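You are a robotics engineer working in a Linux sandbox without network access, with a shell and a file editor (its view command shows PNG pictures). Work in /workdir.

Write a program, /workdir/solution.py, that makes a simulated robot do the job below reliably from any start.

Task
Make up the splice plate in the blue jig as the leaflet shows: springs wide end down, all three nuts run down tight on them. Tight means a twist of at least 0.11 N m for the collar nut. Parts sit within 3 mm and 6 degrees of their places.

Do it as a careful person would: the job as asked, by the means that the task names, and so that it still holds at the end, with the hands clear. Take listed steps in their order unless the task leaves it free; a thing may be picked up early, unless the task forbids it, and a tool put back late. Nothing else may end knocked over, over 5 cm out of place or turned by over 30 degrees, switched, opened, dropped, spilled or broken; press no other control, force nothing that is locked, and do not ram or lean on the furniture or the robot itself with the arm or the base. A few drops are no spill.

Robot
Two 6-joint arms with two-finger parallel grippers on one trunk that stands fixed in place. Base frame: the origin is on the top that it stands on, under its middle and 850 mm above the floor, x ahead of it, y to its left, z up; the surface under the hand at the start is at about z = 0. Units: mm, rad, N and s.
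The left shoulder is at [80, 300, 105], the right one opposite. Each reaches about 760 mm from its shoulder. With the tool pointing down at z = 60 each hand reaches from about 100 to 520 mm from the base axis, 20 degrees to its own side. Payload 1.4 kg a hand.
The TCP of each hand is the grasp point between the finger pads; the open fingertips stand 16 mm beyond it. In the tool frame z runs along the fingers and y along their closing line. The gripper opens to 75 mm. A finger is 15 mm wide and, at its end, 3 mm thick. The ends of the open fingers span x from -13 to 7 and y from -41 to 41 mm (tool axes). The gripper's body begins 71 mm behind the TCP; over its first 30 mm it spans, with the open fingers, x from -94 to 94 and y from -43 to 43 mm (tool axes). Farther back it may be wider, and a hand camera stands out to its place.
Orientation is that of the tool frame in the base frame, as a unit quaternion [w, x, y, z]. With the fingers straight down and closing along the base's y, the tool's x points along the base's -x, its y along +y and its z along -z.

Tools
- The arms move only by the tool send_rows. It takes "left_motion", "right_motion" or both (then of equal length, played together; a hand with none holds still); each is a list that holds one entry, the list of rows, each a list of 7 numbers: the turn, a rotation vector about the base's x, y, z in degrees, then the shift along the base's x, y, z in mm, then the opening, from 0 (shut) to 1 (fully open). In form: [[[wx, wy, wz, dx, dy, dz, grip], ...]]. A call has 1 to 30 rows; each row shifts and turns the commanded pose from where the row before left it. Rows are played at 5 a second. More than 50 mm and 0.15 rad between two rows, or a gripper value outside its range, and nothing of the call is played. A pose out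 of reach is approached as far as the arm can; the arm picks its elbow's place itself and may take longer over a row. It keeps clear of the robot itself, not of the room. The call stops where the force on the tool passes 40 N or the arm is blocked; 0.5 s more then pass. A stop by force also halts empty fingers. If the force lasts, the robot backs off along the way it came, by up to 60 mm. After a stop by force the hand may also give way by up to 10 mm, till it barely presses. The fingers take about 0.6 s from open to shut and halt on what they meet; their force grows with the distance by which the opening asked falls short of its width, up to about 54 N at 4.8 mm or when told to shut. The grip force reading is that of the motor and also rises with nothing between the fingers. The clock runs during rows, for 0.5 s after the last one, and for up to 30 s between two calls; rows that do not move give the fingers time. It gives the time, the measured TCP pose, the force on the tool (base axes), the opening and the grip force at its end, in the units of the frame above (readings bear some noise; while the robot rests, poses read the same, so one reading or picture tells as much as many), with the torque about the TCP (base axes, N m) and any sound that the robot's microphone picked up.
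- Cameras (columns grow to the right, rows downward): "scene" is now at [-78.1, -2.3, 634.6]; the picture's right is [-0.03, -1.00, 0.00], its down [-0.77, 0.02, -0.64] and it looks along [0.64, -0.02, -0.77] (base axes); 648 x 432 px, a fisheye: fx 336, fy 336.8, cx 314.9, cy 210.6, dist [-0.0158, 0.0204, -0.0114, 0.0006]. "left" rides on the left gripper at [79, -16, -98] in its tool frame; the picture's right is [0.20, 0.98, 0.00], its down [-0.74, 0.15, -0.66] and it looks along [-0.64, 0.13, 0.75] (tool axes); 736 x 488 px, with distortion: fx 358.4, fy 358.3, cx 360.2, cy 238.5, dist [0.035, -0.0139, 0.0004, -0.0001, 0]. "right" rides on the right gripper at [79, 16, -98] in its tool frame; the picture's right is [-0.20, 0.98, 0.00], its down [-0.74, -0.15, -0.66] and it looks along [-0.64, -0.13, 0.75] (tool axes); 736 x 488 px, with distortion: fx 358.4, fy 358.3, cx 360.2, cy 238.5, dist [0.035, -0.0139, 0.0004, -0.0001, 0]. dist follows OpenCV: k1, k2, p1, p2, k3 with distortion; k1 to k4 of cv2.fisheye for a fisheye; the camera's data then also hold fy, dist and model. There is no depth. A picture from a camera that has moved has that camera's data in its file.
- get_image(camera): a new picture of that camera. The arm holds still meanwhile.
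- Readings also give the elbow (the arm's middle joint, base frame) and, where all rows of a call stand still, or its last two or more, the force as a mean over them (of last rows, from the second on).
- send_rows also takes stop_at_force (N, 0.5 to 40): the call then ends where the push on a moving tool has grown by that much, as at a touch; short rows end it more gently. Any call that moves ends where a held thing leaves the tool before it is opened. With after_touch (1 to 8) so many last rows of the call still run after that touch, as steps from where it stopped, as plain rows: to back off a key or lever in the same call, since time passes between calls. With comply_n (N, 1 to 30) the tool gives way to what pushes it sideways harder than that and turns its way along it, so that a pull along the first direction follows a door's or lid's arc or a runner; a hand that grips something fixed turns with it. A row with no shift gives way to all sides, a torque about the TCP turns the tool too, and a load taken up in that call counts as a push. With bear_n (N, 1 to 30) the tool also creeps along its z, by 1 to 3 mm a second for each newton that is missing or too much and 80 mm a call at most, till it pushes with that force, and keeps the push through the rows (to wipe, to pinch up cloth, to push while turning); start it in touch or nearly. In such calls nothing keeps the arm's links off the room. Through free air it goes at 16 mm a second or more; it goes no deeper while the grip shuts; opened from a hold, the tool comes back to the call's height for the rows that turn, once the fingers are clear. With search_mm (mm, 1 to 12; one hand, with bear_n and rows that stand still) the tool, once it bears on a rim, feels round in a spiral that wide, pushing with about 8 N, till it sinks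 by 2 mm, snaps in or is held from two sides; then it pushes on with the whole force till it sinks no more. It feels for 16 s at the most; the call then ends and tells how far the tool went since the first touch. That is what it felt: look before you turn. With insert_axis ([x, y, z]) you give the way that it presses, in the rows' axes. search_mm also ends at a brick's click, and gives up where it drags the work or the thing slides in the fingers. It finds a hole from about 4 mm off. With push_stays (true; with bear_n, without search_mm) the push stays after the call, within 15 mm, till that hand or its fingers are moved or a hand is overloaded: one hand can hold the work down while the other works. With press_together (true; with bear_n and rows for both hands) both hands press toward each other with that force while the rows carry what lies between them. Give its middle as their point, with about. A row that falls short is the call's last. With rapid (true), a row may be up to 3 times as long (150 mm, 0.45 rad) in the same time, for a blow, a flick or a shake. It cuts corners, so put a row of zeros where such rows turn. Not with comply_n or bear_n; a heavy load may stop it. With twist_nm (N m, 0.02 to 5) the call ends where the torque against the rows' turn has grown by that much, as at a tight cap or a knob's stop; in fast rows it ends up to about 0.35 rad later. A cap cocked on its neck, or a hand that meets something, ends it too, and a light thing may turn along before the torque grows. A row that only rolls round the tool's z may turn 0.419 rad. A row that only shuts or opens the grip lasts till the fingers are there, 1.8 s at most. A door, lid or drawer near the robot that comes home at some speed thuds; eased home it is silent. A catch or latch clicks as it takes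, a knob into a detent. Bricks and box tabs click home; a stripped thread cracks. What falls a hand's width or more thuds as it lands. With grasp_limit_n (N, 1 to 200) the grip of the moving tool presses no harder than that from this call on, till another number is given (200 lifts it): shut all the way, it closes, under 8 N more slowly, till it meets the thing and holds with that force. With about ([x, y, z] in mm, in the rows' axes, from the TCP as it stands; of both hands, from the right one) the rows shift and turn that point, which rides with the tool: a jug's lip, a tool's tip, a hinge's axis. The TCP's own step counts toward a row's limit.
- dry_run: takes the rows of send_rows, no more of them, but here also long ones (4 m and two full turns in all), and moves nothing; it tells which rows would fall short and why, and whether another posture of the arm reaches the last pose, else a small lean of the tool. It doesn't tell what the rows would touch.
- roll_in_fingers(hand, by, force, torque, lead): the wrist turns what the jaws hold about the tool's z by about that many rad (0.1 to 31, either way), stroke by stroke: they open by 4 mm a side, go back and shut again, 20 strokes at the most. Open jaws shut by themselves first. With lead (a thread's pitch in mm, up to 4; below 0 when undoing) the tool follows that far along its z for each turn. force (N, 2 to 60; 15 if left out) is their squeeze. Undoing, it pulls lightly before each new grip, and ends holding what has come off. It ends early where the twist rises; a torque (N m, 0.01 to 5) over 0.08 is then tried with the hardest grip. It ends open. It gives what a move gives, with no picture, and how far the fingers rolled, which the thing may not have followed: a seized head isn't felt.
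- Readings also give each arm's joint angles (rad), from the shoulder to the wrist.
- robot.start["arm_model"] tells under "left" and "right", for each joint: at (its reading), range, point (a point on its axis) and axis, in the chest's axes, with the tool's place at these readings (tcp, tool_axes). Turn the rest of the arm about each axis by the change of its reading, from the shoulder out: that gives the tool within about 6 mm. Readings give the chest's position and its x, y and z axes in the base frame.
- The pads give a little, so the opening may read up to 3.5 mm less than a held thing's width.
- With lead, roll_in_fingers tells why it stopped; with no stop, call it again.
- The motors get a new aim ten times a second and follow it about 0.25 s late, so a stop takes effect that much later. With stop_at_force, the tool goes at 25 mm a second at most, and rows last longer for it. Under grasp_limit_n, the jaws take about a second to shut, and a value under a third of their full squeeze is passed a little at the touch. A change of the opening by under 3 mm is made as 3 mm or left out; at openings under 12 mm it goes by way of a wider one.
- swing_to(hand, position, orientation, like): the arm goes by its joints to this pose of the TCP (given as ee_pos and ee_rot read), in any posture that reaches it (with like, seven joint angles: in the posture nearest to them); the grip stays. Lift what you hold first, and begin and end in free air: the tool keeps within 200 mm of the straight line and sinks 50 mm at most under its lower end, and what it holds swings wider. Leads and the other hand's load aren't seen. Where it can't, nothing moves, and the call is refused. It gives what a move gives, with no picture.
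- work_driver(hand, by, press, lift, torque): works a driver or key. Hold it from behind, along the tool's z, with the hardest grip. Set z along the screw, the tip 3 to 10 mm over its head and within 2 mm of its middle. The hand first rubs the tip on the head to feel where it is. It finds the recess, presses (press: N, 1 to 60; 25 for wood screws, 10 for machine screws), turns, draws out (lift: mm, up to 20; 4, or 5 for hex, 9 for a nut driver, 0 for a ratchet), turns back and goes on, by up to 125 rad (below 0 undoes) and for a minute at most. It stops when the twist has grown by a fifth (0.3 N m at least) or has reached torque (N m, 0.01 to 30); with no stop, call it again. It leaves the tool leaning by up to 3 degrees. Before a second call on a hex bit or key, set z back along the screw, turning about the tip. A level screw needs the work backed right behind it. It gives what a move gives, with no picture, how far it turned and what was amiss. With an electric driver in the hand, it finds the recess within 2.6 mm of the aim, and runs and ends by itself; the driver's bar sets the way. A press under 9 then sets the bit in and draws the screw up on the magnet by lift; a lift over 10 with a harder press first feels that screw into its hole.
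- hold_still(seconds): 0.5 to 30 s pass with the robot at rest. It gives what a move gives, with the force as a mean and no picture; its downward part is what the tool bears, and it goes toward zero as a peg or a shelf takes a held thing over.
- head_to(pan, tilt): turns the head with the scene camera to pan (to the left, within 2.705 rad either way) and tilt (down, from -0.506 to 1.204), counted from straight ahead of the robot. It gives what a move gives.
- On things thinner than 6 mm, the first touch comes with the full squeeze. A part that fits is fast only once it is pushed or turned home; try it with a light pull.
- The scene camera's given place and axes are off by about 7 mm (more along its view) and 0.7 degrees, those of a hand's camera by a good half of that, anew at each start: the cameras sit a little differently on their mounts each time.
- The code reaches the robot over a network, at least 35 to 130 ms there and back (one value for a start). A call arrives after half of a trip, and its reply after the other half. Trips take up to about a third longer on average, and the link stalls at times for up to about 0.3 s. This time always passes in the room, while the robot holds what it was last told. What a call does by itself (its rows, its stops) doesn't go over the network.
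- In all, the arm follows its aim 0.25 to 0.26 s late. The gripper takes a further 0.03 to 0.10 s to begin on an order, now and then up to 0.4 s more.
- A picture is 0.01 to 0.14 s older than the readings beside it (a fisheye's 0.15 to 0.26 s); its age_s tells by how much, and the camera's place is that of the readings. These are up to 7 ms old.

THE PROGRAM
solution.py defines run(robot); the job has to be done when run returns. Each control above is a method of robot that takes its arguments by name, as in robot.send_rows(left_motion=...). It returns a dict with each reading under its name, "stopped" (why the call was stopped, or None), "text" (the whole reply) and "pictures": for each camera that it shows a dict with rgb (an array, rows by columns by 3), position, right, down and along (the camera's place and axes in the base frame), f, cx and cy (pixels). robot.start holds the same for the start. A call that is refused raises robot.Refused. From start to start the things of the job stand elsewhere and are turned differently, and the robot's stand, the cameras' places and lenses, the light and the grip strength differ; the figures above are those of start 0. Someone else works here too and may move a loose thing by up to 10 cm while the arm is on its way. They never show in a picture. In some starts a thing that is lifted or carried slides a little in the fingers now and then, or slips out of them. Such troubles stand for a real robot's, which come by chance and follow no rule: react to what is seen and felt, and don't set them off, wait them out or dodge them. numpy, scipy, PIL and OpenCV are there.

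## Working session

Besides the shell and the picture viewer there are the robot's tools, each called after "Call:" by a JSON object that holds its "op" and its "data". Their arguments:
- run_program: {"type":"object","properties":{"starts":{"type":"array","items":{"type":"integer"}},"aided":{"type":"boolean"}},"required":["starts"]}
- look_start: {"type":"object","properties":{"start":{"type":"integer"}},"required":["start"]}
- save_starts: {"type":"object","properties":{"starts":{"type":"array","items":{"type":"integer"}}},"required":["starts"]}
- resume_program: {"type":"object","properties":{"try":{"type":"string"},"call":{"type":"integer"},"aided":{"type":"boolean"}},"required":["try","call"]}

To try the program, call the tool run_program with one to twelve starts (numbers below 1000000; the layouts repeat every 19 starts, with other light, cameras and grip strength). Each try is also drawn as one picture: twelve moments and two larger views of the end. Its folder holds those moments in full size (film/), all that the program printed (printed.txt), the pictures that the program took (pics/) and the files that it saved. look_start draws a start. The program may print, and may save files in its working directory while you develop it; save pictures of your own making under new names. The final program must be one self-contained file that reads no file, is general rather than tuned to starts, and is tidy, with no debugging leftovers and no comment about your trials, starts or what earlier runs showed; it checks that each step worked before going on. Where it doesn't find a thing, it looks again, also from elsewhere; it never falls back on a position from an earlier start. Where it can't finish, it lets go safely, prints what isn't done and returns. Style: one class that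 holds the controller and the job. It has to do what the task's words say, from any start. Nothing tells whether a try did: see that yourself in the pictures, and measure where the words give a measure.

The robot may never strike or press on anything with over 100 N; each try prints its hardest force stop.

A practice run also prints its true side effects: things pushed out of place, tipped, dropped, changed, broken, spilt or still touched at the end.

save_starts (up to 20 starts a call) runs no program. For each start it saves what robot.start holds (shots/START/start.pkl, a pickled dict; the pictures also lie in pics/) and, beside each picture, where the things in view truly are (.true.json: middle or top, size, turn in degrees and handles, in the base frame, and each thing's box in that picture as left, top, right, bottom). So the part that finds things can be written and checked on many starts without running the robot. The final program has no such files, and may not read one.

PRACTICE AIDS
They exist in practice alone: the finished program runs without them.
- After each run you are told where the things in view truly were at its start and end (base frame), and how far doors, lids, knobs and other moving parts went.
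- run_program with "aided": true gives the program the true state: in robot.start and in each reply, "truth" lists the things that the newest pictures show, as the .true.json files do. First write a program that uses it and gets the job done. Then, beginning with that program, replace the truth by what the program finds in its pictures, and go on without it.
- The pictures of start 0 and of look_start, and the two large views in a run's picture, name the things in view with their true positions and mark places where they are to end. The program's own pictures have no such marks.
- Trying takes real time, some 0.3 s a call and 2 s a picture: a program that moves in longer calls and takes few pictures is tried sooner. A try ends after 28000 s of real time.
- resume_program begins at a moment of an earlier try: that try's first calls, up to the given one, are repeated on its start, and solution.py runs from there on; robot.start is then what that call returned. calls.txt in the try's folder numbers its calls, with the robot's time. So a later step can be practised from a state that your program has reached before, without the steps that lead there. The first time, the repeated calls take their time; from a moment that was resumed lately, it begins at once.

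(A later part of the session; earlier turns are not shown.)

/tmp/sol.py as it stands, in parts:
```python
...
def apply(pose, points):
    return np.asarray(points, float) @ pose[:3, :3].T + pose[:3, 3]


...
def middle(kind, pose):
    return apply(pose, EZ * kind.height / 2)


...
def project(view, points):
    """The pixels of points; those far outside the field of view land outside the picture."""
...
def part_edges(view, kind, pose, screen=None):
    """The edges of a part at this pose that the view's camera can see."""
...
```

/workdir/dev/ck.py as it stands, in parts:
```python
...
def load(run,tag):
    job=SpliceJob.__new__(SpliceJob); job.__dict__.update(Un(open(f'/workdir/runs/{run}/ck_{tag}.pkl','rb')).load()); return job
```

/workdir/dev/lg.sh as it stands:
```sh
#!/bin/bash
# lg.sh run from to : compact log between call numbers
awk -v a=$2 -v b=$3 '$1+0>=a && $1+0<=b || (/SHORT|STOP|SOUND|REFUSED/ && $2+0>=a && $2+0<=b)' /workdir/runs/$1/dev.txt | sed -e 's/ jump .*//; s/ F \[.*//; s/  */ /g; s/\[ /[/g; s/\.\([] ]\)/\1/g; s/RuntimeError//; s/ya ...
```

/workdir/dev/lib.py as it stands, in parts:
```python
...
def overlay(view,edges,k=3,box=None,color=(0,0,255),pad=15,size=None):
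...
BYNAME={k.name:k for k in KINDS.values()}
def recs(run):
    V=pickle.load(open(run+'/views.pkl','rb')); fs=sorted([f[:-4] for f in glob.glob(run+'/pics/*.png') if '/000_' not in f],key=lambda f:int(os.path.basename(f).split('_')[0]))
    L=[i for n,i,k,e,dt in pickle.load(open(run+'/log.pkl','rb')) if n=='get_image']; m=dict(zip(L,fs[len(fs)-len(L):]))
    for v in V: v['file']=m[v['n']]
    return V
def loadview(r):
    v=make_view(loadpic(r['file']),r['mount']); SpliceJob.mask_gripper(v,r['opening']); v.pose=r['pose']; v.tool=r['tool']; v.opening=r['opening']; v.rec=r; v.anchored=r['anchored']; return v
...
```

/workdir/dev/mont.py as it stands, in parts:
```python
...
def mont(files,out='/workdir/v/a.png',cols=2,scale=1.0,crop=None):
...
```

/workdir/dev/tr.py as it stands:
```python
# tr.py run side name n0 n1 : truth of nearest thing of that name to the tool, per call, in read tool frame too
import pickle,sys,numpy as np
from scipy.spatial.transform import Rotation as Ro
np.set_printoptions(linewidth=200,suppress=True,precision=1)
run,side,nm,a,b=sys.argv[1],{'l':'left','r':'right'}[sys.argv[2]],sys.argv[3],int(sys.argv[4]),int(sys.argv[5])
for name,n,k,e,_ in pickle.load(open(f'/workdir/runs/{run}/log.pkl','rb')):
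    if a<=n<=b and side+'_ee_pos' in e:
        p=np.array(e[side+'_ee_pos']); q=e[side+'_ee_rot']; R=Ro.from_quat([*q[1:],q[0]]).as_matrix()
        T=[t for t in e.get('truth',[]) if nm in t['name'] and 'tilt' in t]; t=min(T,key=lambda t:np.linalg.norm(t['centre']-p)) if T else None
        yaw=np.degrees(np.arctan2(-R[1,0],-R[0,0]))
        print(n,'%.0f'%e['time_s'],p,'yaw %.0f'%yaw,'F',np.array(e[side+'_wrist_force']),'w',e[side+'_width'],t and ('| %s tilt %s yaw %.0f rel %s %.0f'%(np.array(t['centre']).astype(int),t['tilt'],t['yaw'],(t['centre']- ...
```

```bash
cd /workdir/dev; ./lg.sh 014_start41 205 245 | grep -v -E "CHECK|END"; echo ...; ./lg.sh 014_start41 530 650 | grep -v -E "CHECK|END|adv|SHORT" | head -60; python tr.py 014_start41 r washer 226 236 | cut -c1-160;  python tr.py 014_start41 l washer 226 236 | cut -c1-160
```

```text
 206 t324 locate 0.58 washer [3.3 -258.7 22.5] lean 0.1 yaw 0 | true [0 -255 23] tilt 0 yaw -90
 206 t324 plan washer 100.0 (left, lean, 20, lvl, 1.5, bite, 4, open, 55, direct)
 208 t327 locate 0.57 washer [3.5 -257.2 23.2] lean 0.1 yaw 0 | true [0 -255 23] tilt 0 yaw -90
 211 t330 adv 3 short 0.4 miss [-1.1 1.4 -0.2]
 212 t332 width 35.0
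 215 t338 load 0.53 d [0 0 -0 -0 2 0] washer [-3.2 102.9 109.3] lean 3.3 yaw -0 | true [-8 105 112] tilt 2 yaw -91
 215 t338 bolt True bolt [-0.2 99.7 52 ] lean 0.0 yaw 90 | true [0 100 52] tilt 0 yaw 90
 221 t343 adv 6 short -0.6 miss [0.9 1.2 -0.6]
 222 t343 load 0.52 d [-0 0 -0 0 0 -0] washer [-1.1 101 86 ] lean 0.3 yaw 0 | true [-5 103 88] tilt 2 yaw -90
 229 t350 adv 7 short -0.1 miss [0.3 -0.1 -0.1]
 STOP 232 send_rows stopped in row 1 (left hand): the held thing left the tool; the commanded pose is now the measured one
 232 t352 TROUBLE (the washer slipped out of the fingers) [attempt, lower, advance, advance, play]
 235 t357 ATTEMPT washer 100.0 cpu 66
 237 t359 seat 0.24 washer [-1 102.2 44.5] lean 0.0 yaw 90 | true [2 107 60] tilt 90 yaw 150
 239 t362 seat 0.08 washer [1.2 99 44.5] lean 0.0 yaw 90 | true [2 107 60] tilt 90 yaw 150
 241 t367 seat 0.10 washer [-2.6 95.5 44.5] lean 0.0 yaw 90 | true [2 107 60] tilt 90 yaw 150
 241 t367 search [-4.89 102.34 66.82] [washer]
...
 541 t1222 searched; missing [washer]
 541 t1222 plan washer 100.0 (right, lean, 25, lvl, 1.5, bite, 4, open, 55, direct)
 543 t1227 locate 0.58 washer [0.4 -319.3 22.7] lean 0.8 yaw 6 | true [0 -320 23] tilt 0 yaw -90
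 543 t1227 plan washer 100.0 (right, lean, 25, lvl, 1.5, bite, 4, open, 55, direct)
 545 t1230 locate 0.54 washer [0.4 -319.5 22.6] lean 0.3 yaw -6 | true [0 -320 23] tilt 0 yaw -90
 550 t1236 width 35.0
 553 t1242 load 0.45 d [-0 0 -3 0 -0 -0] washer [-5.6 92.2 117.4] lean 1.2 yaw 44 | true [-5 92 116] tilt 2 yaw -40
 553 t1242 bolt True bolt [-0.6 100.3 52 ] lean 0.0 yaw 90 | true [0 99 52] tilt 0 yaw 90
 559 t1246 load 0.35 d [-0 -0 0 0 0 -0] washer [-0.6 100.3 82.6] lean 0.8 yaw 45 | true [0 100 81] tilt 1 yaw -39
 567 t1258 WRIGGLE 83.2 -> 78.8
 575 t1265 load 0.33 d [-1 0 -0 -0 1 0] washer [-1.3 96.3 84.1] lean 2.4 yaw 45 | true [0 96 83] tilt 4 yaw -41
 584 t1278 WRIGGLE 81.4 -> 77.0
 596 t1287 load 0.53 d [1 0 -0 -0 -15 0] washer [-1.5 99.9 52.6] lean 16.1 yaw 44 | true [0 100 55] tilt 26 yaw -43
 604 t1298 let go washer [-5 89.2 34.8] lean 6.9 yaw 45 | true [0 97 44] tilt 0 yaw -41
 605 t1298 seat 0.47 washer [-1.3 95.5 44.5] lean 0.1 yaw 90 | true [0 97 44] tilt 0 yaw -41
 605 t1298 ATTEMPT washer 100.0 cpu 312
 605 t1298 plan washer 100.0 (left, lean, 0, lvl, 1.5, bite, 4, open, 55, direct)
 608 t1310 locate 0.51 washer [0.6 97.3 43.9] lean 0.1 yaw -0 | true [0 97 45] tilt 0 yaw -41
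 608 t1310 plan washer 100.0 (left, lean, 0, lvl, 1.5, bite, 4, open, 55, direct)
 610 t1312 locate 0.38 washer [-0.5 97.7 44.4] lean 0.1 yaw -0 | true [0 97 45] tilt 0 yaw -41
 614 t1317 width 47.9
 614 t1317 TROUBLE (the fingers closed badly on the washer) [attempt, take, take]
 617 t1322 ATTEMPT washer 100.0 cpu 313
 617 t1322 plan washer 100.0 (left, lean, 0, lvl, 1.5, bite, 4, open, 55, direct)
 619 t1323 locate 0.51 washer [1.6 97.5 43.9] lean 0.0 yaw -0 | true [1 97 44] tilt 0 yaw -42
 619 t1323 plan washer 100.0 (left, lean, 0, lvl, 1.5, bite, 1.2, open, 55, direct)
 621 t1326 locate 0.46 washer [0.4 97.2 43.4] lean 0.1 yaw 0 | true [1 97 44] tilt 0 yaw -42
 627 t1332 width 47.9
 627 t1332 TROUBLE (the fingers closed badly on the washer) [attempt, take, take]
 630 t1337 ATTEMPT washer 100.0 cpu 314
 630 t1337 plan washer 100.0 (left, lean, 0, lvl, 1.5, bite, 4, open, 55, direct)
 632 t1338 locate 0.51 washer [1.8 97.4 43.1] lean 0.1 yaw -0 | true [1 97 44] tilt 0 yaw -42
 632 t1338 plan washer 100.0 (left, lean, 0, lvl, 1.5, bite, 4, open, 47, direct)
 634 t1344 locate 0.38 washer [3.2 98.7 43.2] lean 0.1 yaw 0 | true [1 97 44] tilt 0 yaw -42
 634 t1344 plan washer 100.0 (left, lean, -5, lvl, 1.5, bite, 1.2, open, 55, direct)
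 636 t1347 locate 0.40 washer [2.4 98.7 42.7] lean 0.1 yaw -0 | true [1 97 44] tilt 0 yaw -42
 643 t1355 width 33.9
 644 t1355 load 0.62 d [2 0 6 0 14 -0] washer [0.1 100.1 38.9] lean 13.2 yaw -1 | true [-2 101 45] tilt 4 yaw -30
226 347 [ 202.4 -420.2  170.1] yaw -40 F [ 0.1 -0.2  0.3] w 75.0 | [ 280 -285   23] tilt 0 yaw -90 rel [ 56.6 152.9 139.1] -50 
227 348 [ 202.4 -420.2  170.1] yaw -40 F [ 0.3 -0.1  0. ] w 75.0 | [ 280 -285   23] tilt 0 yaw -90 rel [ 56.6 152.9 139.1] -50 
228 349 [ 202.4 -420.2  170.1] yaw -40 F [ 0.4 -1.   0.6] w 75.0 | [ 280 -285   23] tilt 0 yaw -90 rel [ 56.6 152.9 139.1] -50 
229 350 [ 202.4 -420.2  170.1] yaw -40 F [-0.2  0.6  0. ] w 75.0 | [ 280 -285   23] tilt 0 yaw -90 rel [ 56.6 152.9 139.1] -50 
230 350 [ 202.4 -420.2  170.1] yaw -40 F [-0.7 -0.1  0.1] w 75.0 | [ 280 -285   23] tilt 0 yaw -90 rel [ 56.6 152.9 139.1] -50 
231 351 [ 202.4 -420.2  170.1] yaw -40 F [0.7 0.4 0.6] w 75.0 | [ 280 -285   23] tilt 0 yaw -90 rel [ 56.6 152.9 139.1] -50 
232 352 [ 202.4 -420.3  170.1] yaw -40 F [0.6 0.9 0.2] w 75.0 | [ 280 -285   23] tilt 0 yaw -90 rel [ 56.6 153.  139.1] -50 stopped in row 1 (left hand): the he
233 354 [ 202.5 -420.2  170.1] yaw -40 F [-0.5  1.2  0.9] w 75.0 | [ 280 -285   23] tilt 0 yaw -90 rel [ 56.6 152.9 139.1] -50 
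234 355 [ 202.5 -420.2  170.1] yaw -40 F [-0.3 -0.5  0.2] w 75.0 | [ 280 -285   23] tilt 0 yaw -90 rel [ 56.6 152.9 139.1] -50 
235 357 [ 202.5 -420.2  170.1] yaw -40 F [ 0.  -0.2 -0.1] w 75.0 | [ 280 -285   23] tilt 0 yaw -90 rel [ 56.6 152.9 139.1] -50 
236 359 [ 202.5 -420.2  170.1] yaw -40 F [-0.3 -0.8  0.4] w 75.0 | [ 280 -285   23] tilt 0 yaw -90 rel [ 56.6 152.9 139.1] -50 
226 347 [277.9 203.1  90.1] yaw -32 F [-0.4 -1.   1. ] w 35.0 | [277 202  82] tilt 2 yaw -90 rel [ 3.1 -1.5  7.4] -58 
227 348 [277.1 203.5  87.3] yaw -32 F [-0.6 -0.3  1.4] w 35.0 | [276 202  79] tilt 2 yaw -90 rel [ 3.1 -2.   7.7] -58 
228 349 [277.8 203.7  85.4] yaw -32 F [-0.2 -0.8  4. ] w 35.0 | [277 202  78] tilt 13 yaw -91 rel [ 2.5 -2.   6.9] -59 
229 350 [277.9 203.6  83.9] yaw -32 F [ 1.1 -0.6  4. ] w 35.0 | [277 202  76] tilt 23 yaw -93 rel [ 2.8 -2.   7.3] -61 
230 350 [280.  202.4  78.5] yaw -32 F [-0.4 -0.3 10.3] w 35.0 | [279 201  72] tilt 54 yaw -103 rel [ 2.6 -1.8  5.9] -71 
231 351 [281.  201.9  70. ] yaw -32 F [ 0.  -1.   6.7] w 34.4 | [278 201  72] tilt 54 yaw -103 rel [ 1.2 -2.3 -2.7] -71 
232 352 [278.7 203.4  65. ] yaw -32 F [-0.4 -0.4 -0.2] w 21.0 | [282 208  60] tilt 89 yaw 151 rel [1.5 5.6 4.9] -177 stopped in row 1 (left hand): the held thin
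233 354 [278.9 203.7  64.9] yaw -32 F [-0.8 -0.2 -0.4] w 33.0 | [282 207  60] tilt 90 yaw 150 rel [1.  4.4 4.9] -178 
234 355 [272.8 207.8  87.7] yaw -32 F [-0.3 -1.2 -2. ] w 33.0 | [282 207  60] tilt 90 yaw 150 rel [ 2.7  3.6 28.8] -178 
235 357 [262.4 215.  115.6] yaw -32 F [-0.7 -0.7 -2.3] w 33.0 | [282 207  60] tilt 90 yaw 150 rel [ 1.1  2.4 59.4] -178 
236 359 [284.3 198.6 139.1] yaw -28 F [-2.8  1.8 -3.1] w 74.5 | [282 207  60] tilt 90 yaw 150 rel [ 5.8  7.1 79.1] 178 
```

```bash
cd /workdir/dev; export OMP_NUM_THREADS=1 OPENBLAS_NUM_THREADS=1; cat mont.py; cat > zoom.py <<'E'
# zoom.py run:n[:what] ... : zoomed crops round the held thing / nearest loose thing; top plain, bottom with model
from lib import *
ims=[];ims2=[]
for a in sys.argv[1:]:
    run,n=a.split(':'); run=glob.glob(f'/workdir/runs/*{run}')[-1] if '_' in run else sorted(glob.glob(f'/workdir/runs/*_start{run}'))[-1]
    V=recs(run); i=[r['n'] for r in V].index(int(n)); r=V[i]; v=loadview(r)
    if r['held']: k,p=BYNAME[r['held'][0]],r['tool']@r['held'][1]
    else:
        k,p=min(r['loose']+r['fitted'],key=lambda t:np.linalg.norm(middle(BYNAME[t[0]],t[1])-apply(r['tool'],[0,0,50]))); k=BYNAME[k]
    E=part_edges(v,k,p); uv=project(v,E[:,:3]); c=(uv.min(0)+uv.max(0))/2; h=(uv.max(0)-uv.min(0)).max()/2+18; b=[*(c-h),*(c+h)]
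    ims.append(overlay(v,E[:0],box=b,size=360)); ims2.append(overlay(v,E,box=b,size=360)); cv2.putText(ims[-1],a,(3,13),0,.45,(0,255,255),1)
mont(ims+ims2,cols=len(ims))
E
python zoom.py 41:222 49:415 51:593 54:476
```

```text
import sys,cv2,numpy as np
def mont(files,out='/workdir/v/a.png',cols=2,scale=1.0,crop=None):
    ims=[]
    for f in files:
        im=cv2.imread(f) if isinstance(f,str) else f
        if crop: im=im[crop[1]:crop[3],crop[0]:crop[2]]
        im=cv2.resize(im,None,fx=scale,fy=scale,interpolation=cv2.INTER_CUBIC if scale>1 else cv2.INTER_AREA)
        if isinstance(f,str): cv2.putText(im,f.split('/')[-1][:-4],(3,13),0,0.45,(0,255,255),1)
        ims.append(im)
    H=max(i.shape[0] for i in ims);W=max(i.shape[1] for i in ims)
    ims=[cv2.copyMakeBorder(i,0,H-i.shape[0],0,W-i.shape[1],0) for i in ims]
    while len(ims)%cols: ims.append(ims[0]*0)
    cv2.imwrite(out,np.vstack([np.hstack(ims[i:i+cols]) for i in range(0,len(ims),cols)]))
if __name__=='__main__':
    import argparse
    a=argparse.ArgumentParser();a.add_argument('f',nargs='+');a.add_argument('-c',type=int,default=2);a.add_argument('-s',type=float,default=1);a.add_argument('-o',default='/workdir/v/a.png');a.add_argument('-k',type=int,nargs=4)
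    a=a.parse_args();mont(a.f,a.o,a.c,a.s,a.k)
```

View /workdir/v/a.png

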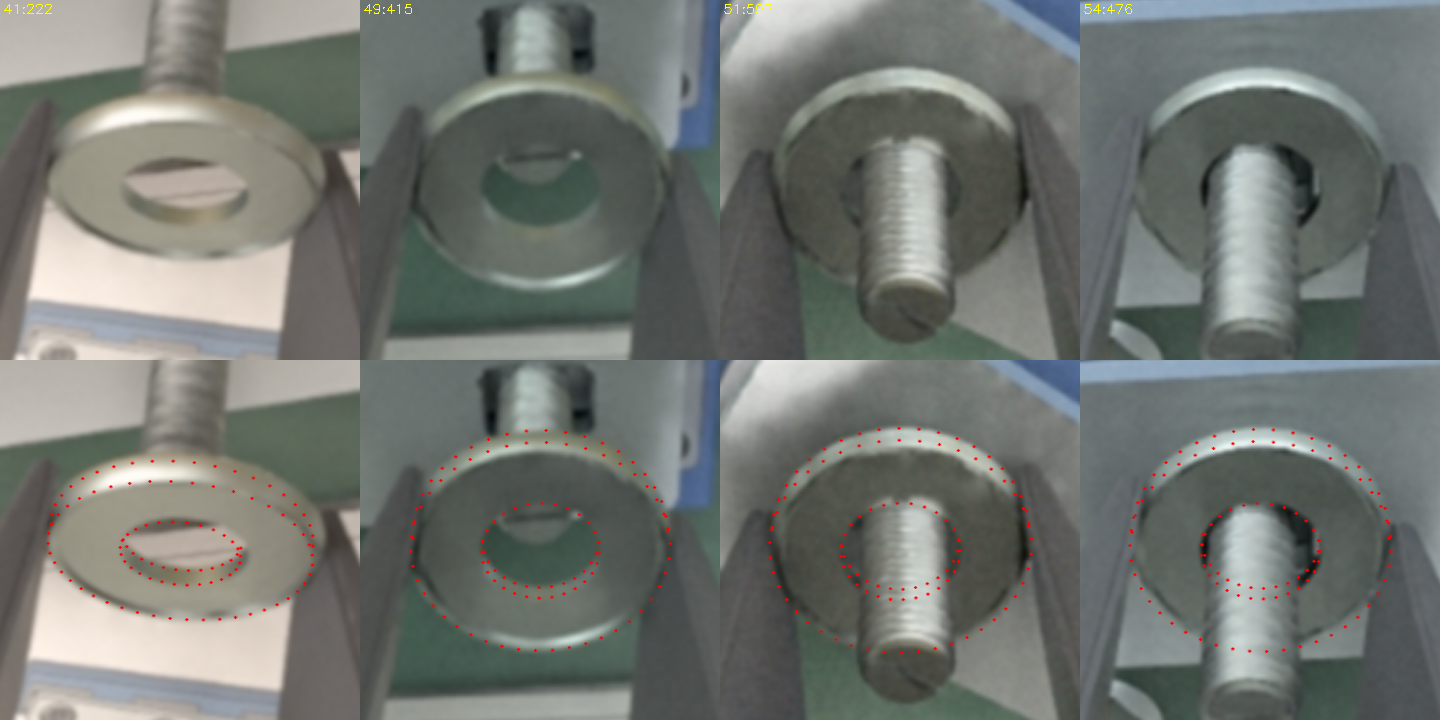

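```bash
cd /workdir/dev; cat > slides.py <<'E'
import pickle,sys,glob,numpy as np
from scipy.spatial.transform import Rotation as Ro
np.set_printoptions(linewidth=200,suppress=True,precision=0)
N=['bare bolt','splice plate','dished washer','cone spring','collar nut']; cnt={}
for f in sorted(sum([glob.glob(f'/workdir/runs/{p}*/log.pkl') for p in sys.argv[1:]],[])):
    last={}
    for name,n,k,e,_ in pickle.load(open(f,'rb')):
        if name!='send_rows': continue
        side='left' if 'left_motion' in k else 'right'; rows=np.array(k[side+'_motion'][0])
        p=np.array(e[side+'_ee_pos']); q=e[side+'_ee_rot']; R=Ro.from_quat([*q[1:],q[0]]).as_matrix()
        T=[t for t in e.get('truth',[]) if t['name'] in N]
        if rows[-1,6]>0 or not T: last[side]=None; continue
        t=min(T,key=lambda t:np.linalg.norm(t['centre']-p-R[:,2]*12)); rel=(t['centre']-p)@R
        l=last.get(side)
        if l is None: cnt[t['name']]=cnt.get(t['name'],0)+1
        elif l[0]==t['name'] and np.abs(rows[:,2].sum())<150 and np.linalg.norm(rel-l[1])>3.3+np.linalg.norm(rows[:,3:6].sum(0))/100:
            print(f.split('/')[-2],n,t['name'],l[1],'->',rel,'tilt',l[2],t['tilt'],'move',rows[:,3:6].sum(0),'w',e[side+'_width'],(e['stopped'] or '')[30:60])
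        last[side]=(t['name'],rel,t['tilt'])
print(cnt)
E
python slides.py 010 011 012 013 014
```

```text
010_start0 41 bare bolt [8. 0. 3.] -> [-1.  4.  2.] tilt 1 1 move [  69. -227.   28.] w 10.7 
010_start0 84 bare bolt [-1. -0.  3.] -> [3. 6. 3.] tilt 1 1 move [  49. -236.   29.] w 10.5 
010_start14 89 bare bolt [ 14. -16.   4.] -> [12.  3.  1.] tilt 1 1 move [ 100. -303.   33.] w 10.5 
010_start14 127 bare bolt [-12.  -2.  11.] -> [-12. -10.  11.] tilt 2 7 move [-4.  6. 20.] w 10.8 
011_start0 56 bare bolt [ 3. -6.  6.] -> [3. 4. 6.] tilt 1 1 move [  70. -226.   28.] w 10.5 
011_start0 89 bare bolt [-2.  0.  5.] -> [4. 5. 6.] tilt 1 1 move [  48. -236.   29.] w 10.5 
011_start0 157 splice plate [-6. -0. 12.] -> [ 2.  4. 12.] tilt 0 1 move [  -5. -302.   58.] w 47.9 
011_start0 198 dished washer [ 3. -6. 17.] -> [-2.  5.  8.] tilt 0 2 move [  2. 360.  55.] w 35.1 
011_start12 58 bare bolt [8. 7. 2.] -> [13.  6.  1.] tilt 0 0 move [-21. -32.  -5.] w 10.7 
011_start12 92 bare bolt [11.  1.  9.] -> [ 4. 10.  5.] tilt 0 3 move [ -96. -301.   50.] w 10.5 
011_start12 93 bare bolt [ 4. 10.  5.] -> [13. 10.  5.] tilt 3 0 move [-47. -87. -23.] w 10.5 
011_start12 125 bare bolt [ 2. -3.  9.] -> [17.  3.  8.] tilt 1 1 move [-187. -382.   32.] w 10.5 
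011_start12 202 dished washer [ 13. -15.  17.] -> [ 2. 11. 10.] tilt 1 0 move [  7. 361.  52.] w 35.0 
011_start14 92 bare bolt [ -5. -14.   7.] -> [12. -3.  3.] tilt 1 0 move [  94. -306.   28.] w 10.8 
011_start14 123 bare bolt [-10. -10.  11.] -> [-25. -10.  34.] tilt 0 2 move [ 1.  0. 30.] w 0.0 the held thing left the tool; 
011_start14 127 dished washer [-105.  -21.   43.] -> [-97. -21.  22.] tilt 0 0 move [ -4.  -3. -22.] w 0.0 
011_start14 128 dished washer [-97. -21.  22.] -> [-96. -20.  19.] tilt 0 0 move [-0. -1. -2.] w 0.0 
011_start14 156 bare bolt [ 2. -4.  9.] -> [13. -1.  6.] tilt 0 1 move [  -6. -210.   10.] w 10.5 
011_start14 189 splice plate [  8. -10.  12.] -> [ 7. -2. 12.] tilt 1 10 move [  22. -273.  110.] w 47.7 
011_start14 232 dished washer [ 3. 15. 12.] -> [ 1. -2.  9.] tilt 0 2 move [  6. 374.  59.] w 35.1 
011_start9 87 bare bolt [1. 2. 2.] -> [-6.  1.  2.] tilt 1 1 move [  69. -204.   29.] w 10.6 
011_start9 122 bare bolt [-4. -2.  4.] -> [-8.  1.  3.] tilt 0 1 move [  66. -120.   29.] w 10.7 
011_start9 153 splice plate [-6.  4. 11.] -> [-5. -1.  8.] tilt 1 2 move [  -2. -231.   68.] w 47.9 
011_start9 215 bare bolt [-2. -0. 14.] -> [-2. -1. 11.] tilt 0 0 move [ 0. -0. -2.] w 35.1 
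012_start14 32 bare bolt [-1. -5.  8.] -> [4. 3. 7.] tilt 1 1 move [-218. -300.   23.] w 10.5 
012_start14 63 splice plate [  7. -10.  13.] -> [ 5. -2. 12.] tilt 1 11 move [  20. -272.  108.] w 47.7 
012_start14 103 dished washer [ 3. 14. 12.] -> [ 4.  3. 12.] tilt 1 3 move [  6. 267.  59.] w 35.1 
012_start14 135 cone spring [17.  3. 11.] -> [7. 3. 7.] tilt 0 1 move [-66. 268.  67.] w 30.6 
012_start14 173 collar nut [14. -8. 20.] -> [ 5.  3. 15.] tilt 0 1 move [ 34. 187.  65.] w 19.8 
012_start14 203 collar nut [ 5.  3. 14.] -> [-6.  3. 23.] tilt 0 0 move [0. 0. 0.] w 0.0 
012_start16 102 dished washer [-6.  1. 18.] -> [-2.  2. 13.] tilt 1 2 move [ -2. 262.  54.] w 35.0 
012_start16 139 cone spring [ 2. -1. 14.] -> [0. 3. 9.] tilt 4 8 move [-94. 251.  65.] w 30.1 
012_start9 100 dished washer [ 1. -4. 14.] -> [-4. -4. 11.] tilt 1 1 move [ -3. 257.  58.] w 35.1 
012_start9 184 collar nut [-21.   2.  40.] -> [-18.   1.  70.] tilt 0 0 move [-0. -0. 30.] w 0.0 
012_start9 195 collar nut [-9. -0. 17.] -> [-4. -3. 14.] tilt 0 1 move [ 91. 221.  67.] w 19.8 
012_start9 212 collar nut [-3. -2. 13.] -> [-5.  4. 12.] tilt 0 1 move [ 0.  0. -0.] w 19.8 
013_start19 56 bare bolt [ 3. -6.  5.] -> [3. 3. 5.] tilt 1 0 move [  68. -224.   30.] w 10.6 
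013_start19 96 bare bolt [-1. -0.  5.] -> [5. 5. 6.] tilt 1 1 move [  48. -236.   29.] w 10.6 
013_start19 213 dished washer [ 5. -6. 20.] -> [-2.  4. 10.] tilt 1 1 move [  7. 359.  53.] w 35.1 
013_start19 254 dished washer [-5.  5. 13.] -> [ 8.  3. 11.] tilt 0 8 move [  2. 314.  57.] w 35.1 
013_start19 289 dished washer [-1.  1. 13.] -> [-4. 11. 14.] tilt 1 3 move [  2. 276.  60.] w 34.2 
013_start19 332 cone spring [ 9.  9. 13.] -> [ 3.  3. 10.] tilt 1 2 move [-64. 375.  61.] w 30.6 
013_start19 416 cone spring [0. 0. 5.] -> [-4. 11.  6.] tilt 0 5 move [-67. 276.  75.] w 31.6 
013_start19 533 collar nut [-5.  3. 18.] -> [ 0.  4. 17.] tilt 1 0 move [-2.  0. -1.] w 17.3  the torque grew by the amount
013_start19 550 collar nut [-5. -1. 13.] -> [-10.  -6.  13.] tilt 0 1 move [-155.  136.   13.] w 19.8 
013_start20 67 bare bolt [ 0.  1. 10.] -> [10. -2. 14.] tilt 0 0 move [ 4.  7. 25.] w 10.5 
013_start20 69 bare bolt [10. -2. 14.] -> [13. -0. 18.] tilt 0 16 move [  2.  -7. -30.] w 10.5 
013_start20 126 bare bolt [12.  1. 16.] -> [13.  0. 38.] tilt 1 1 move [-74.  46.  29.] w 10.2 
013_start24 157 bare bolt [ 7.  1. 10.] -> [ 4. -2.  6.] tilt 0 0 move [  58. -204.   26.] w 10.7 
013_start27 60 bare bolt [0. 3. 5.] -> [-0.  3. 19.] tilt 0 1 move [ 0.  0. 30.] w 10.4 
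013_start27 61 bare bolt [-0.  3. 19.] -> [-9.  0. 18.] tilt 1 1 move [-199. -291.   25.] w 10.4 
013_start27 98 bare bolt [-2.  3.  4.] -> [-2. -5.  4.] tilt 0 4 move [-137. -267.   55.] w 10.7 
013_start27 99 bare bolt [-2. -5.  4.] -> [-10.  -2.   5.] tilt 4 0 move [-30. -70. -23.] w 10.7 
013_start27 135 bare bolt [-1.  3. 10.] -> [-2. -8. 12.] tilt 0 1 move [-154. -376.   29.] w 10.7 
013_start27 171 splice plate [-6.  4. 11.] -> [-7. -5. 10.] tilt 1 14 move [ -20. -197.  107.] w 47.8 
013_start27 172 splice plate [-7. -5. 10.] -> [-14.  -3.  12.] tilt 14 1 move [ 14. -82. -49.] w 47.8 
013_start27 289 splice plate [-8. -5. 10.] -> [-13.  -2.  12.] tilt 14 1 move [ 15. -78. -50.] w 47.8 
013_start27 421 splice plate [ 2. -5.  3.] -> [-4. -2.  5.] tilt 14 2 move [ 15. -79. -50.] w 47.8 
013_start27 467 bare bolt [-2. -2. 17.] -> [-2. -2. 13.] tilt 0 0 move [-0.  0. -8.] w 47.8 
013_start27 479 bare bolt [-5. -0. 16.] -> [-4. -0. 12.] tilt 1 1 move [-0.  0. -8.] w 47.8 
013_start27 502 bare bolt [-3. -0. 21.] -> [-3. -1. 13.] tilt 0 0 move [ 0. -0. -8.] w 47.8 
013_start27 534 splice plate [-9. -5. 11.] -> [-14.  -3.  13.] tilt 14 2 move [ 15. -79. -49.] w 47.6 
013_start27 598 splice plate [-13.  -1.  11.] -> [-15.  -0.   7.] tilt 3 3 move [ 0.  0. -8.] w 47.8 
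013_start27 599 splice plate [-15.  -0.   7.] -> [-13.  -2.  11.] tilt 3 3 move [0. 0. 7.] w 47.8 
013_start27 667 splice plate [ 3. -5.  3.] -> [-3. -3.  5.] tilt 14 3 move [ 14. -80. -50.] w 47.8 
013_start27 685 bare bolt [-3. -1. 17.] -> [-3. -1. 14.] tilt 1 0 move [-0. -0. -8.] w 47.8 
013_start27 701 bare bolt [-1.  0. 16.] -> [-1. -1. 13.] tilt 1 1 move [ 0. -0. -8.] w 47.8 
013_start27 716 bare bolt [-2. -1. 16.] -> [-1. -2. 13.] tilt 0 0 move [-0. -0. -8.] w 47.8 
013_start27 746 bare bolt [-2.  0. 16.] -> [-3. -1. 12.] tilt 1 0 move [ 0. -0. -8.] w 47.8 
013_start27 757 bare bolt [ 2. -1. 16.] -> [ 1. -0. 11.] tilt 0 0 move [-0. -0. -8.] w 47.8 
013_start27 784 splice plate [-7. -6. 11.] -> [-14.  -3.  14.] tilt 14 2 move [ 14. -80. -49.] w 47.6 
013_start27 907 splice plate [-8. -5. 14.] -> [-14.  -2.  15.] tilt 14 2 move [ 14. -80. -50.] w 47.8 
013_start30 69 bare bolt [-1.  3.  3.] -> [1. 4. 0.] tilt 0 12 move [ -8. -14.  10.] w 10.8 
013_start32 65 bare bolt [ 8. -2. 10.] -> [ 3.  7. 10.] tilt 1 1 move [  65. -259.   28.] w 10.6 
013_start32 102 bare bolt [-0.  1.  7.] -> [6. 5. 8.] tilt 1 1 move [-217. -286.   33.] w 10.4 
013_start35 100 bare bolt [ 3. -0.  5.] -> [ 3.  0. 18.] tilt 0 1 move [ 0.  0. 30.] w 10.6 
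013_start35 258 dished washer [ 4. -2. 12.] -> [-1.  1.  7.] tilt 1 1 move [ -1. 361.  59.] w 34.5 
013_start35 276 bare bolt [-1.  2. 12.] -> [-0.  1.  8.] tilt 0 0 move [ 0. -0. -3.] w 34.5 
013_start35 292 bare bolt [-2.  2. 11.] -> [-0.  2.  8.] tilt 0 0 move [ 0.  0. -3.] w 34.5 
013_start35 327 bare bolt [-1.  1. 12.] -> [-1.  1.  9.] tilt 0 0 move [-0. -0. -3.] w 34.5 
013_start35 346 bare bolt [-1. -1. 13.] -> [-2.  0.  9.] tilt 0 0 move [-0. -1. -3.] w 34.5 
013_start35 363 bare bolt [-2.  2. 12.] -> [-1.  2.  9.] tilt 0 0 move [ 0.  0. -3.] w 34.5 
013_start35 446 bare bolt [-3.  1. 13.] -> [-1.  1. 10.] tilt 0 0 move [ 0. -0. -4.] w 35.2 
013_start35 481 bare bolt [-3.  0. 13.] -> [-0.  0.  9.] tilt 0 0 move [ 0. -1. -4.] w 35.2 
013_start37 61 bare bolt [10.  1.  4.] -> [4. 2. 4.] tilt 1 0 move [  90. -106.   30.] w 10.6 
013_start37 209 bare bolt [ 3.  3. 11.] -> [ 1.  3. 15.] tilt 0 1 move [-66.  41.  28.] w 10.6 
014_start38 55 bare bolt [ 7.  6. 10.] -> [-2.  3.  9.] tilt 1 1 move [  71. -228.   28.] w 10.5 
014_start38 95 bare bolt [ 1. -1.  9.] -> [-0.  6.  9.] tilt 1 2 move [  49. -237.   28.] w 10.5 
014_start38 224 dished washer [ 4. -5. 20.] -> [-2.  4. 11.] tilt 0 2 move [  5. 358.  47.] w 34.7 
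014_start38 268 bare bolt [-2.  2.  7.] -> [ 0.  3. 12.] tilt 0 0 move [-1. -3.  5.] w 35.0 
014_start38 289 dished washer [-5.  4. 15.] -> [-12. -10.  12.] tilt 0 6 move [  6. 314.  55.] w 34.4 
014_start38 308 bare bolt [-10.  -8.  18.] -> [-10.  -9.  12.] tilt 0 0 move [ 0. -1. -4.] w 34.4 
014_start39 107 bare bolt [15. -7. 15.] -> [15.  4. 14.] tilt 89 91 move [-15. -91.  24.] w 10.4 
014_start39 158 bare bolt [10.  2. 13.] -> [ 5. -2. 11.] tilt 0 1 move [-70. 146.  29.] w 10.6 
014_start39 214 bare bolt [-11.  -2.  27.] -> [-9. -6. 30.] tilt 90 75 move [-0. -2. 21.] w 10.4 
014_start39 216 bare bolt [-9. -6. 30.] -> [-13.  -3.  28.] tilt 75 90 move [ -1.   7. -30.] w 10.4 
014_start39 255 bare bolt [-1.  1. 11.] -> [ 6. -4. 15.] tilt 0 1 move [ 9. 37. 28.] w 10.6 
014_start39 286 bare bolt [-14.  -6.  32.] -> [-8. -6. 27.] tilt 90 8 move [28. 41. 83.] w 10.4 
014_start39 382 bare bolt [19. -2. 11.] -> [16.  3.  9.] tilt 89 91 move [-68. -27.   7.] w 10.4 
014_start40 60 bare bolt [ 3.  1. 10.] -> [-3. 16. 10.] tilt 0 0 move [-196. -229.   30.] w 10.6 
014_start40 100 bare bolt [ 3. -2. 12.] -> [28.  1. 38.] tilt 1 3 move [-42.  30.  24.] w 10.4 
014_start40 102 bare bolt [28.  1. 38.] -> [28. -4. 38.] tilt 3 2 move [ 6.  4. -3.] w 10.4 
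014_start40 130 bare bolt [ 3. -0. 10.] -> [-7. 19. 12.] tilt 1 1 move [-204. -319.   30.] w 10.6 
014_start40 167 bare bolt [-4. 14. 11.] -> [-15.  19.  17.] tilt 1 4 move [  50. -267.   30.] w 10.6 
014_start40 204 splice plate [11. 13. 19.] -> [18. 10. 20.] tilt 2 1 move [-23. -53. -16.] w 47.5 
014_start40 248 dished washer [-0.  0. 13.] -> [10.  2. 12.] tilt 0 11 move [  1. 342.  59.] w 34.2 
014_start40 294 bare bolt [-3. 13.  9.] -> [-3. 19. 23.] tilt 0 0 move [-9. -7. 14.] w 35.1 
014_start41 232 bare bolt [ 7. -2. 17.] -> [ 2. -2. 13.] tilt 0 0 move [-2.  1. -4.] w 21.0 the held thing left the tool; 
014_start41 597 dished washer [ 0. -1. 14.] -> [-4. -0. 14.] tilt 26 19 move [-13. -32. -14.] w 34.7 
014_start41 598 dished washer [-4. -0. 14.] -> [-8.  1. 11.] tilt 19 19 move [-13. -28. -10.] w 34.7 
014_start41 601 dished washer [-9.  1. 11.] -> [-13.   2.   4.] tilt 18 17 move [ -5. -11. -10.] w 34.7 
014_start41 740 bare bolt [-2. -1.  9.] -> [ 2. -3. 12.] tilt 0 0 move [-6. -3.  6.] w 35.0 
014_start41 770 bare bolt [ 1. -1.  9.] -> [ 4. -2. 12.] tilt 0 0 move [-6. -1.  5.] w 35.0 
014_start41 778 bare bolt [ 1. -5. 10.] -> [ 1. -3. 12.] tilt 0 0 move [0. 0. 6.] w 35.0 
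014_start43 166 bare bolt [18. -6. 20.] -> [57. 26. 61.] tilt 0 90 move [ -76. -621.   45.] w 0.0 the held thing left the tool; 
014_start44 396 dished washer [ 0. -2. 14.] -> [ 6. -6. 17.] tilt 2 3 move [ -5. 290.  65.] w 34.3 
014_start44 518 cone spring [ 3. -3. 10.] -> [ 0. 14. 18.] tilt 0 8 move [-80. 321.  81.] w 30.2 
014_start44 569 cone spring [-3.  1.  9.] -> [ 6. -5. 12.] tilt 1 3 move [-182.  360.   86.] w 31.4 
014_start44 719 collar nut [-5.  1. 17.] -> [-1.  2. 17.] tilt 0 0 move [-2.  0. -1.] w 17.2  the torque grew by the amount
014_start44 737 collar nut [ 2.  6. 18.] -> [ 6. 10. 20.] tilt 1 0 move [-84. 188.  13.] w 19.8 
014_start44 863 collar nut [ 3.  0. 19.] -> [ 9.  5. 20.] tilt 0 1 move [-205.  191.   15.] w 19.8 
014_start44 890 collar nut [ 0.  5. 15.] -> [-3.  0. 17.] tilt 0 0 move [-35.  74.  75.] w 19.8 
014_start46 105 bare bolt [-3.  5.  9.] -> [-0. -3.  7.] tilt 1 0 move [-201. -295.   25.] w 10.7 
014_start46 144 bare bolt [-1.  3. 10.] -> [ 2. -6.  8.] tilt 0 1 move [-164. -339.   29.] w 10.7 
014_start46 184 bare bolt [-2.  1.  9.] -> [ 1. -8.  9.] tilt 0 0 move [-156. -377.   31.] w 10.7 
014_start46 229 splice plate [-5.  3.  9.] -> [-6. -5.  8.] tilt 1 13 move [ -20. -198.  108.] w 47.8 
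014_start46 230 splice plate [-6. -5.  8.] -> [-12.  -3.  10.] tilt 13 1 move [ 15. -83. -49.] w 47.8 
014_start46 271 dished washer [-13.  12.  10.] -> [-7. -4. 10.] tilt 0 1 move [-12. 350.  55.] w 34.8 
014_start46 290 bare bolt [-6. -4. 13.] -> [-7. -4. 10.] tilt 0 0 move [-0.  0. -2.] w 34.8 
014_start46 317 dished washer [-1. -5. 11.] -> [-4. -1. 17.] tilt 0 6 move [ -4. 313.  68.] w 35.1 
014_start46 446 bare bolt [-5. -2. 12.] -> [-3. -4. 15.] tilt 0 0 move [0. 0. 2.] w 34.8 
014_start46 473 cone spring [-10.  12.   8.] -> [-8. -4.  9.] tilt 0 9 move [-55. 325.  71.] w 31.2 
014_start46 692 collar nut [-2. -1. 17.] -> [ 4. -4. 13.] tilt 0 1 move [-96.  57.  21.] w 19.8 
014_start46 720 collar nut [-15.   2.  15.] -> [ 1. -2. 12.] tilt 1 1 move [-34. 269.  66.] w 20.0 
014_start46 820 collar nut [-1. -2. 16.] -> [ 4. -0. 13.] tilt 0 1 move [-83. 108.  21.] w 19.8 
014_start46 901 collar nut [-15.   3.  17.] -> [ 3. -5. 13.] tilt 0 1 move [-31. 165.  70.] w 19.8 
014_start46 979 collar nut [ 5. -1. 15.] -> [ 4. -5. 16.] tilt 0 0 move [-2.  1.  1.] w 17.2  the torque grew by the amount
014_start46 1063 collar nut [-1. -2. 15.] -> [-7.  3. 16.] tilt 1 0 move [-3.  2.  1.] w 19.8 
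014_start46 1083 collar nut [ 2. -3. 14.] -> [-5.  3. 17.] tilt 0 1 move [-4.  1.  2.] w 19.8 
014_start49 112 bare bolt [1. 2. 9.] -> [ -3. -12.  11.] tilt 1 0 move [-207. -452.   14.] w 10.6 
014_start49 142 bare bolt [-11.  -4.  12.] -> [ 0. -2.  9.] tilt 0 0 move [  9. 277.  29.] w 10.6 
014_start49 198 bare bolt [-6.  4.  8.] -> [ 0. -5.  8.] tilt 1 1 move [  68. -209.   30.] w 10.6 
014_start49 250 bare bolt [ 6. -2. 11.] -> [12. -3.  8.] tilt 89 102 move [-113. -406.   94.] w 10.6 
014_start49 251 bare bolt [12. -3.  8.] -> [ 3. -2. 12.] tilt 102 92 move [ -71. -255.  -69.] w 10.6 
014_start49 284 bare bolt [-1. -8. 28.] -> [-16.  -1.  25.] tilt 90 4 move [-24.  -1.  29.] w 10.6 
014_start49 320 bare bolt [10. -3.  7.] -> [-5. -9.  7.] tilt 0 0 move [65. 87. 34.] w 10.6 
014_start49 360 splice plate [-12.  -1.  10.] -> [-4. -6. 10.] tilt 1 3 move [  10. -225.   74.] w 47.7 
014_start49 476 dished washer [ 1. -5. 12.] -> [ 8. -6. 13.] tilt 1 2 move [ -3. 318.  62.] w 35.0 
014_start49 548 dished washer [-1. -3. 11.] -> [ 5. -4. 12.] tilt 0 9 move [ -4. 285.  64.] w 34.4 
014_start49 570 bare bolt [ 5. -2. 11.] -> [ 1. -5. 12.] tilt 0 0 move [-7. -9.  4.] w 34.4 
014_start49 627 cone spring [-6. -2.  9.] -> [ 7. -5.  6.] tilt 1 1 move [-153.   84.   13.] w 30.6 
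014_start49 653 cone spring [ 7. -9. 10.] -> [ 2. -2.  8.] tilt 0 1 move [ 12. 276.  69.] w 29.8 
014_start49 699 cone spring [-1. -4. 10.] -> [ 6. -4.  9.] tilt 1 1 move [-71. 319.  74.] w 30.6 
014_start49 748 cone spring [-2. -1.  4.] -> [ 7. -1.  6.] tilt 1 8 move [-76. 308.  75.] w 31.5 
014_start49 922 collar nut [-0. -4. 14.] -> [ 8.  4. 14.] tilt 0 0 move [-116.   93.   25.] w 19.8 
014_start49 923 collar nut [ 8.  4. 14.] -> [ 6.  8. 14.] tilt 0 0 move [ -9.  52. -12.] w 19.8 
014_start49 950 collar nut [-9. -8. 16.] -> [ 0. -5. 12.] tilt 1 1 move [-39. 181.  66.] w 19.8 
014_start49 985 collar nut [-4. -7. 16.] -> [-7.  2. 14.] tilt 1 0 move [ 1. -2. -4.] w 19.8 
014_start49 1044 collar nut [-0. -3. 13.] -> [ 3. -5. 15.] tilt 0 0 move [2. 3. 2.] w 17.1  the torque grew by the amount
014_start49 1067 collar nut [-4. -1. 15.] -> [-12.  -2.  20.] tilt 179 112 move [-115.  288.   31.] w 24.3 
014_start49 1098 collar nut [11.  8. 11.] -> [ 3. -5. 10.] tilt 109 110 move [ 7. -5. 13.] w 24.8 
014_start49 1129 collar nut [ 10. -10.   5.] -> [-9. -0.  6.] tilt 109 42 move [-6. -2. 62.] w 24.6 
014_start49 1246 collar nut [ 5. -4. 14.] -> [ 5. -8. 16.] tilt 0 0 move [3. 2. 2.] w 17.1  the torque grew by the amount
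014_start51 90 bare bolt [11. -4. 19.] -> [15. -2. 24.] tilt 89 2 move [-12. -19.  56.] w 10.7 
014_start51 120 bare bolt [-1. -1. 10.] -> [-0.  7.  8.] tilt 0 0 move [-195. -298.   31.] w 10.6 
014_start51 163 bare bolt [-3. -2. 11.] -> [-3.  9.  9.] tilt 1 1 move [  57. -353.   26.] w 10.6 
014_start51 204 bare bolt [-1.  1.  9.] -> [ 8.  7. 10.] tilt 0 9 move [-219. -384.   33.] w 10.4 
014_start51 253 bare bolt [15. -7.  8.] -> [ 4. -8. 11.] tilt 16 2 move [ 31. -94.  -1.] w 10.7 
014_start51 282 bare bolt [13.  5.  8.] -> [ -9. -12.  10.] tilt 1 0 move [-36.  78.  31.] w 10.7 
014_start51 323 splice plate [ 0. -0. 11.] -> [ 5.  4. 11.] tilt 1 10 move [ -52. -143.  108.] w 47.9 
014_start51 367 dished washer [-4. -4. 14.] -> [ -8. -15.  17.] tilt 1 6 move [-11. 359.  66.] w 34.6 
014_start51 388 bare bolt [ -7. -14.  14.] -> [-10. -17.  14.] tilt 0 0 move [-5. -0.  3.] w 34.6 
014_start51 491 dished washer [ 1.  0. 11.] -> [  7. -13.  12.] tilt 1 1 move [-11. 333.  61.] w 35.1 
014_start51 573 dished washer [ 3.  6. 12.] -> [  4. -12.  10.] tilt 1 1 move [-10. 304.  61.] w 35.1 
014_start54 326 bare bolt [-0.  3. 14.] -> [ 1.  4. 10.] tilt 0 0 move [ 1.  0. -3.] w 34.3 
014_start54 504 dished washer [-2. -3. 12.] -> [  1. -11.  14.] tilt 0 6 move [-10. 289.  62.] w 34.3 
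014_start54 605 cone spring [-7. -2. 14.] -> [  3. -12.  16.] tilt 0 2 move [-80. 315.  76.] w 29.6 
014_start54 657 cone spring [ 1. -0.  9.] -> [-9. -7.  6.] tilt 28 16 move [-128.  262.   20.] w 31.6 
014_start54 687 cone spring [-6. -9. 10.] -> [  4. -13.  10.] tilt 0 8 move [12. 75. 73.] w 31.2 
014_start54 887 collar nut [-3.  1. 16.] -> [ 2.  1. 15.] tilt 0 0 move [-1.  0. -1.] w 17.2  the torque grew by the amount
014_start54 933 collar nut [ 2.  5. 17.] -> [-3.  1. 14.] tilt 0 0 move [ 20. 180.  70.] w 19.9 
014_start54 1017 collar nut [-3.  1. 15.] -> [ 2.  2. 15.] tilt 0 0 move [-0.  1. -1.] w 17.2  the torque grew by the amount
014_start54 1149 collar nut [-4.  2. 18.] -> [-0.  3. 19.] tilt 0 0 move [-0.  1. -1.] w 17.2  the torque grew by the amount
014_start55 112 bare bolt [ 4. -6.  7.] -> [-2.  4.  6.] tilt 2 0 move [-174. -324.   22.] w 10.7 
014_start55 148 bare bolt [ 1. -5. 10.] -> [ 0.  9. 10.] tilt 1 1 move [-164. -354.   24.] w 10.5 
014_start55 150 bare bolt [ 0.  9. 10.] -> [-12.  10.  46.] tilt 1 38 move [ 2. -1. -8.] w 11.5 
014_start55 151 bare bolt [-12.  10.  46.] -> [-46.  10.  69.] tilt 38 115 move [ 1. -0. -8.] w 0.0 the held thing left the tool; 
014_start55 175 bare bolt [-2. -2. 10.] -> [7. 6. 9.] tilt 0 1 move [  95. -246.   27.] w 10.5 
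014_start56 59 bare bolt [-0.  0. 12.] -> [ 7. -3. 12.] tilt 0 1 move [39. 31. 18.] w 10.6 
014_start56 130 bare bolt [-1. -5.  9.] -> [-0.  4.  9.] tilt 1 1 move [  86. -207.   28.] w 10.4 
014_start56 169 bare bolt [ 5.  2. 10.] -> [ 2.  7. 11.] tilt 0 0 move [-67. -59.  29.] w 10.4 
014_start56 208 splice plate [ 6. -1. 11.] -> [-0.  1. 10.] tilt 1 3 move [  -2. -245.   72.] w 47.8 
014_start56 255 dished washer [-10.   6.  17.] -> [-1.  1.  9.] tilt 0 1 move [  3. 367.  60.] w 35.0 
014_start56 318 dished washer [ 8. -5. 14.] -> [1. 3. 8.] tilt 1 0 move [  2. 328.  52.] w 34.8 
014_start56 363 dished washer [-1. -7. 13.] -> [-11.  -9.  21.] tilt 1 7 move [ -5. 287.  68.] w 34.1 
014_start56 382 dished washer [-13.  -9.  23.] -> [-10. -10.  22.] tilt 3 2 move [ 2. -0.  0.] w 34.1 
014_start56 427 cone spring [ 6.  5. 10.] -> [-1. -1.  7.] tilt 2 0 move [-80. 360.  60.] w 31.4 
014_start56 467 bare bolt [ 0. -0. 11.] -> [ 2.  1. 15.] tilt 0 0 move [-0. -0.  5.] w 31.6 
014_start56 494 cone spring [ 5. -6. 16.] -> [-0.  4.  9.] tilt 0 0 move [-69. 316.  56.] w 30.0 
014_start56 540 bare bolt [-2.  5. 11.] -> [ 2.  3. 15.] tilt 0 0 move [3. 0. 5.] w 30.5 
014_start56 566 cone spring [ 5. -4. 10.] -> [ 9. -9. 10.] tilt 29 5 move [-149.  145.   14.] w 30.7 
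014_start56 595 cone spring [-5. 10. 12.] -> [-0.  6.  7.] tilt 0 1 move [ 68. 206.  67.] w 31.0 
014_start56 692 bare bolt [ 0.  5. 13.] -> [ 0.  5. 18.] tilt 0 0 move [-1.  1.  8.] w 30.5 
014_start56 1018 bare bolt [-5.  3. 12.] -> [-4.  7. 14.] tilt 0 0 move [ 1. -1.  3.] w 31.0 
014_start56 1141 collar nut [-2. -7. 16.] -> [11. -0. 19.] tilt 0 2 move [-103.  150.   17.] w 19.4 
014_start56 1170 collar nut [ 2.  7. 16.] -> [-3.  2. 14.] tilt 1 0 move [-24. 173.  74.] w 19.8 
014_start56 1268 collar nut [-5. -3. 21.] -> [-16.  -7.  21.] tilt 180 148 move [-361.  190.  132.] w 24.0 
014_start56 1269 collar nut [-16.  -7.  21.] -> [-12.  -5.  25.] tilt 148 113 move [ 161.  102. -106.] w 24.0 
014_start56 1722 collar nut [16.  3. 16.] -> [  2. -12.  18.] tilt 110 110 move [ 1. -1. 16.] w 23.9 
014_start56 1779 collar nut [ 3.  7. 18.] -> [-4.  5. 16.] tilt 0 0 move [-17.  84.  71.] w 19.8 
014_start56 1856 collar nut [-8.  4. 19.] -> [-3.  6. 19.] tilt 0 0 move [-2. -0. -1.] w 17.2  the torque grew by the amount
{'bare bolt': 135, 'splice plate': 25, 'dished washer': 58, 'cone spring': 30, 'collar nut': 210}
```

```bash
cd /workdir/dev; export OMP_NUM_THREADS=1 OPENBLAS_NUM_THREADS=1; python zoom.py 39:98 39:202 39:256 43:157
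```

```text
(no output)
```

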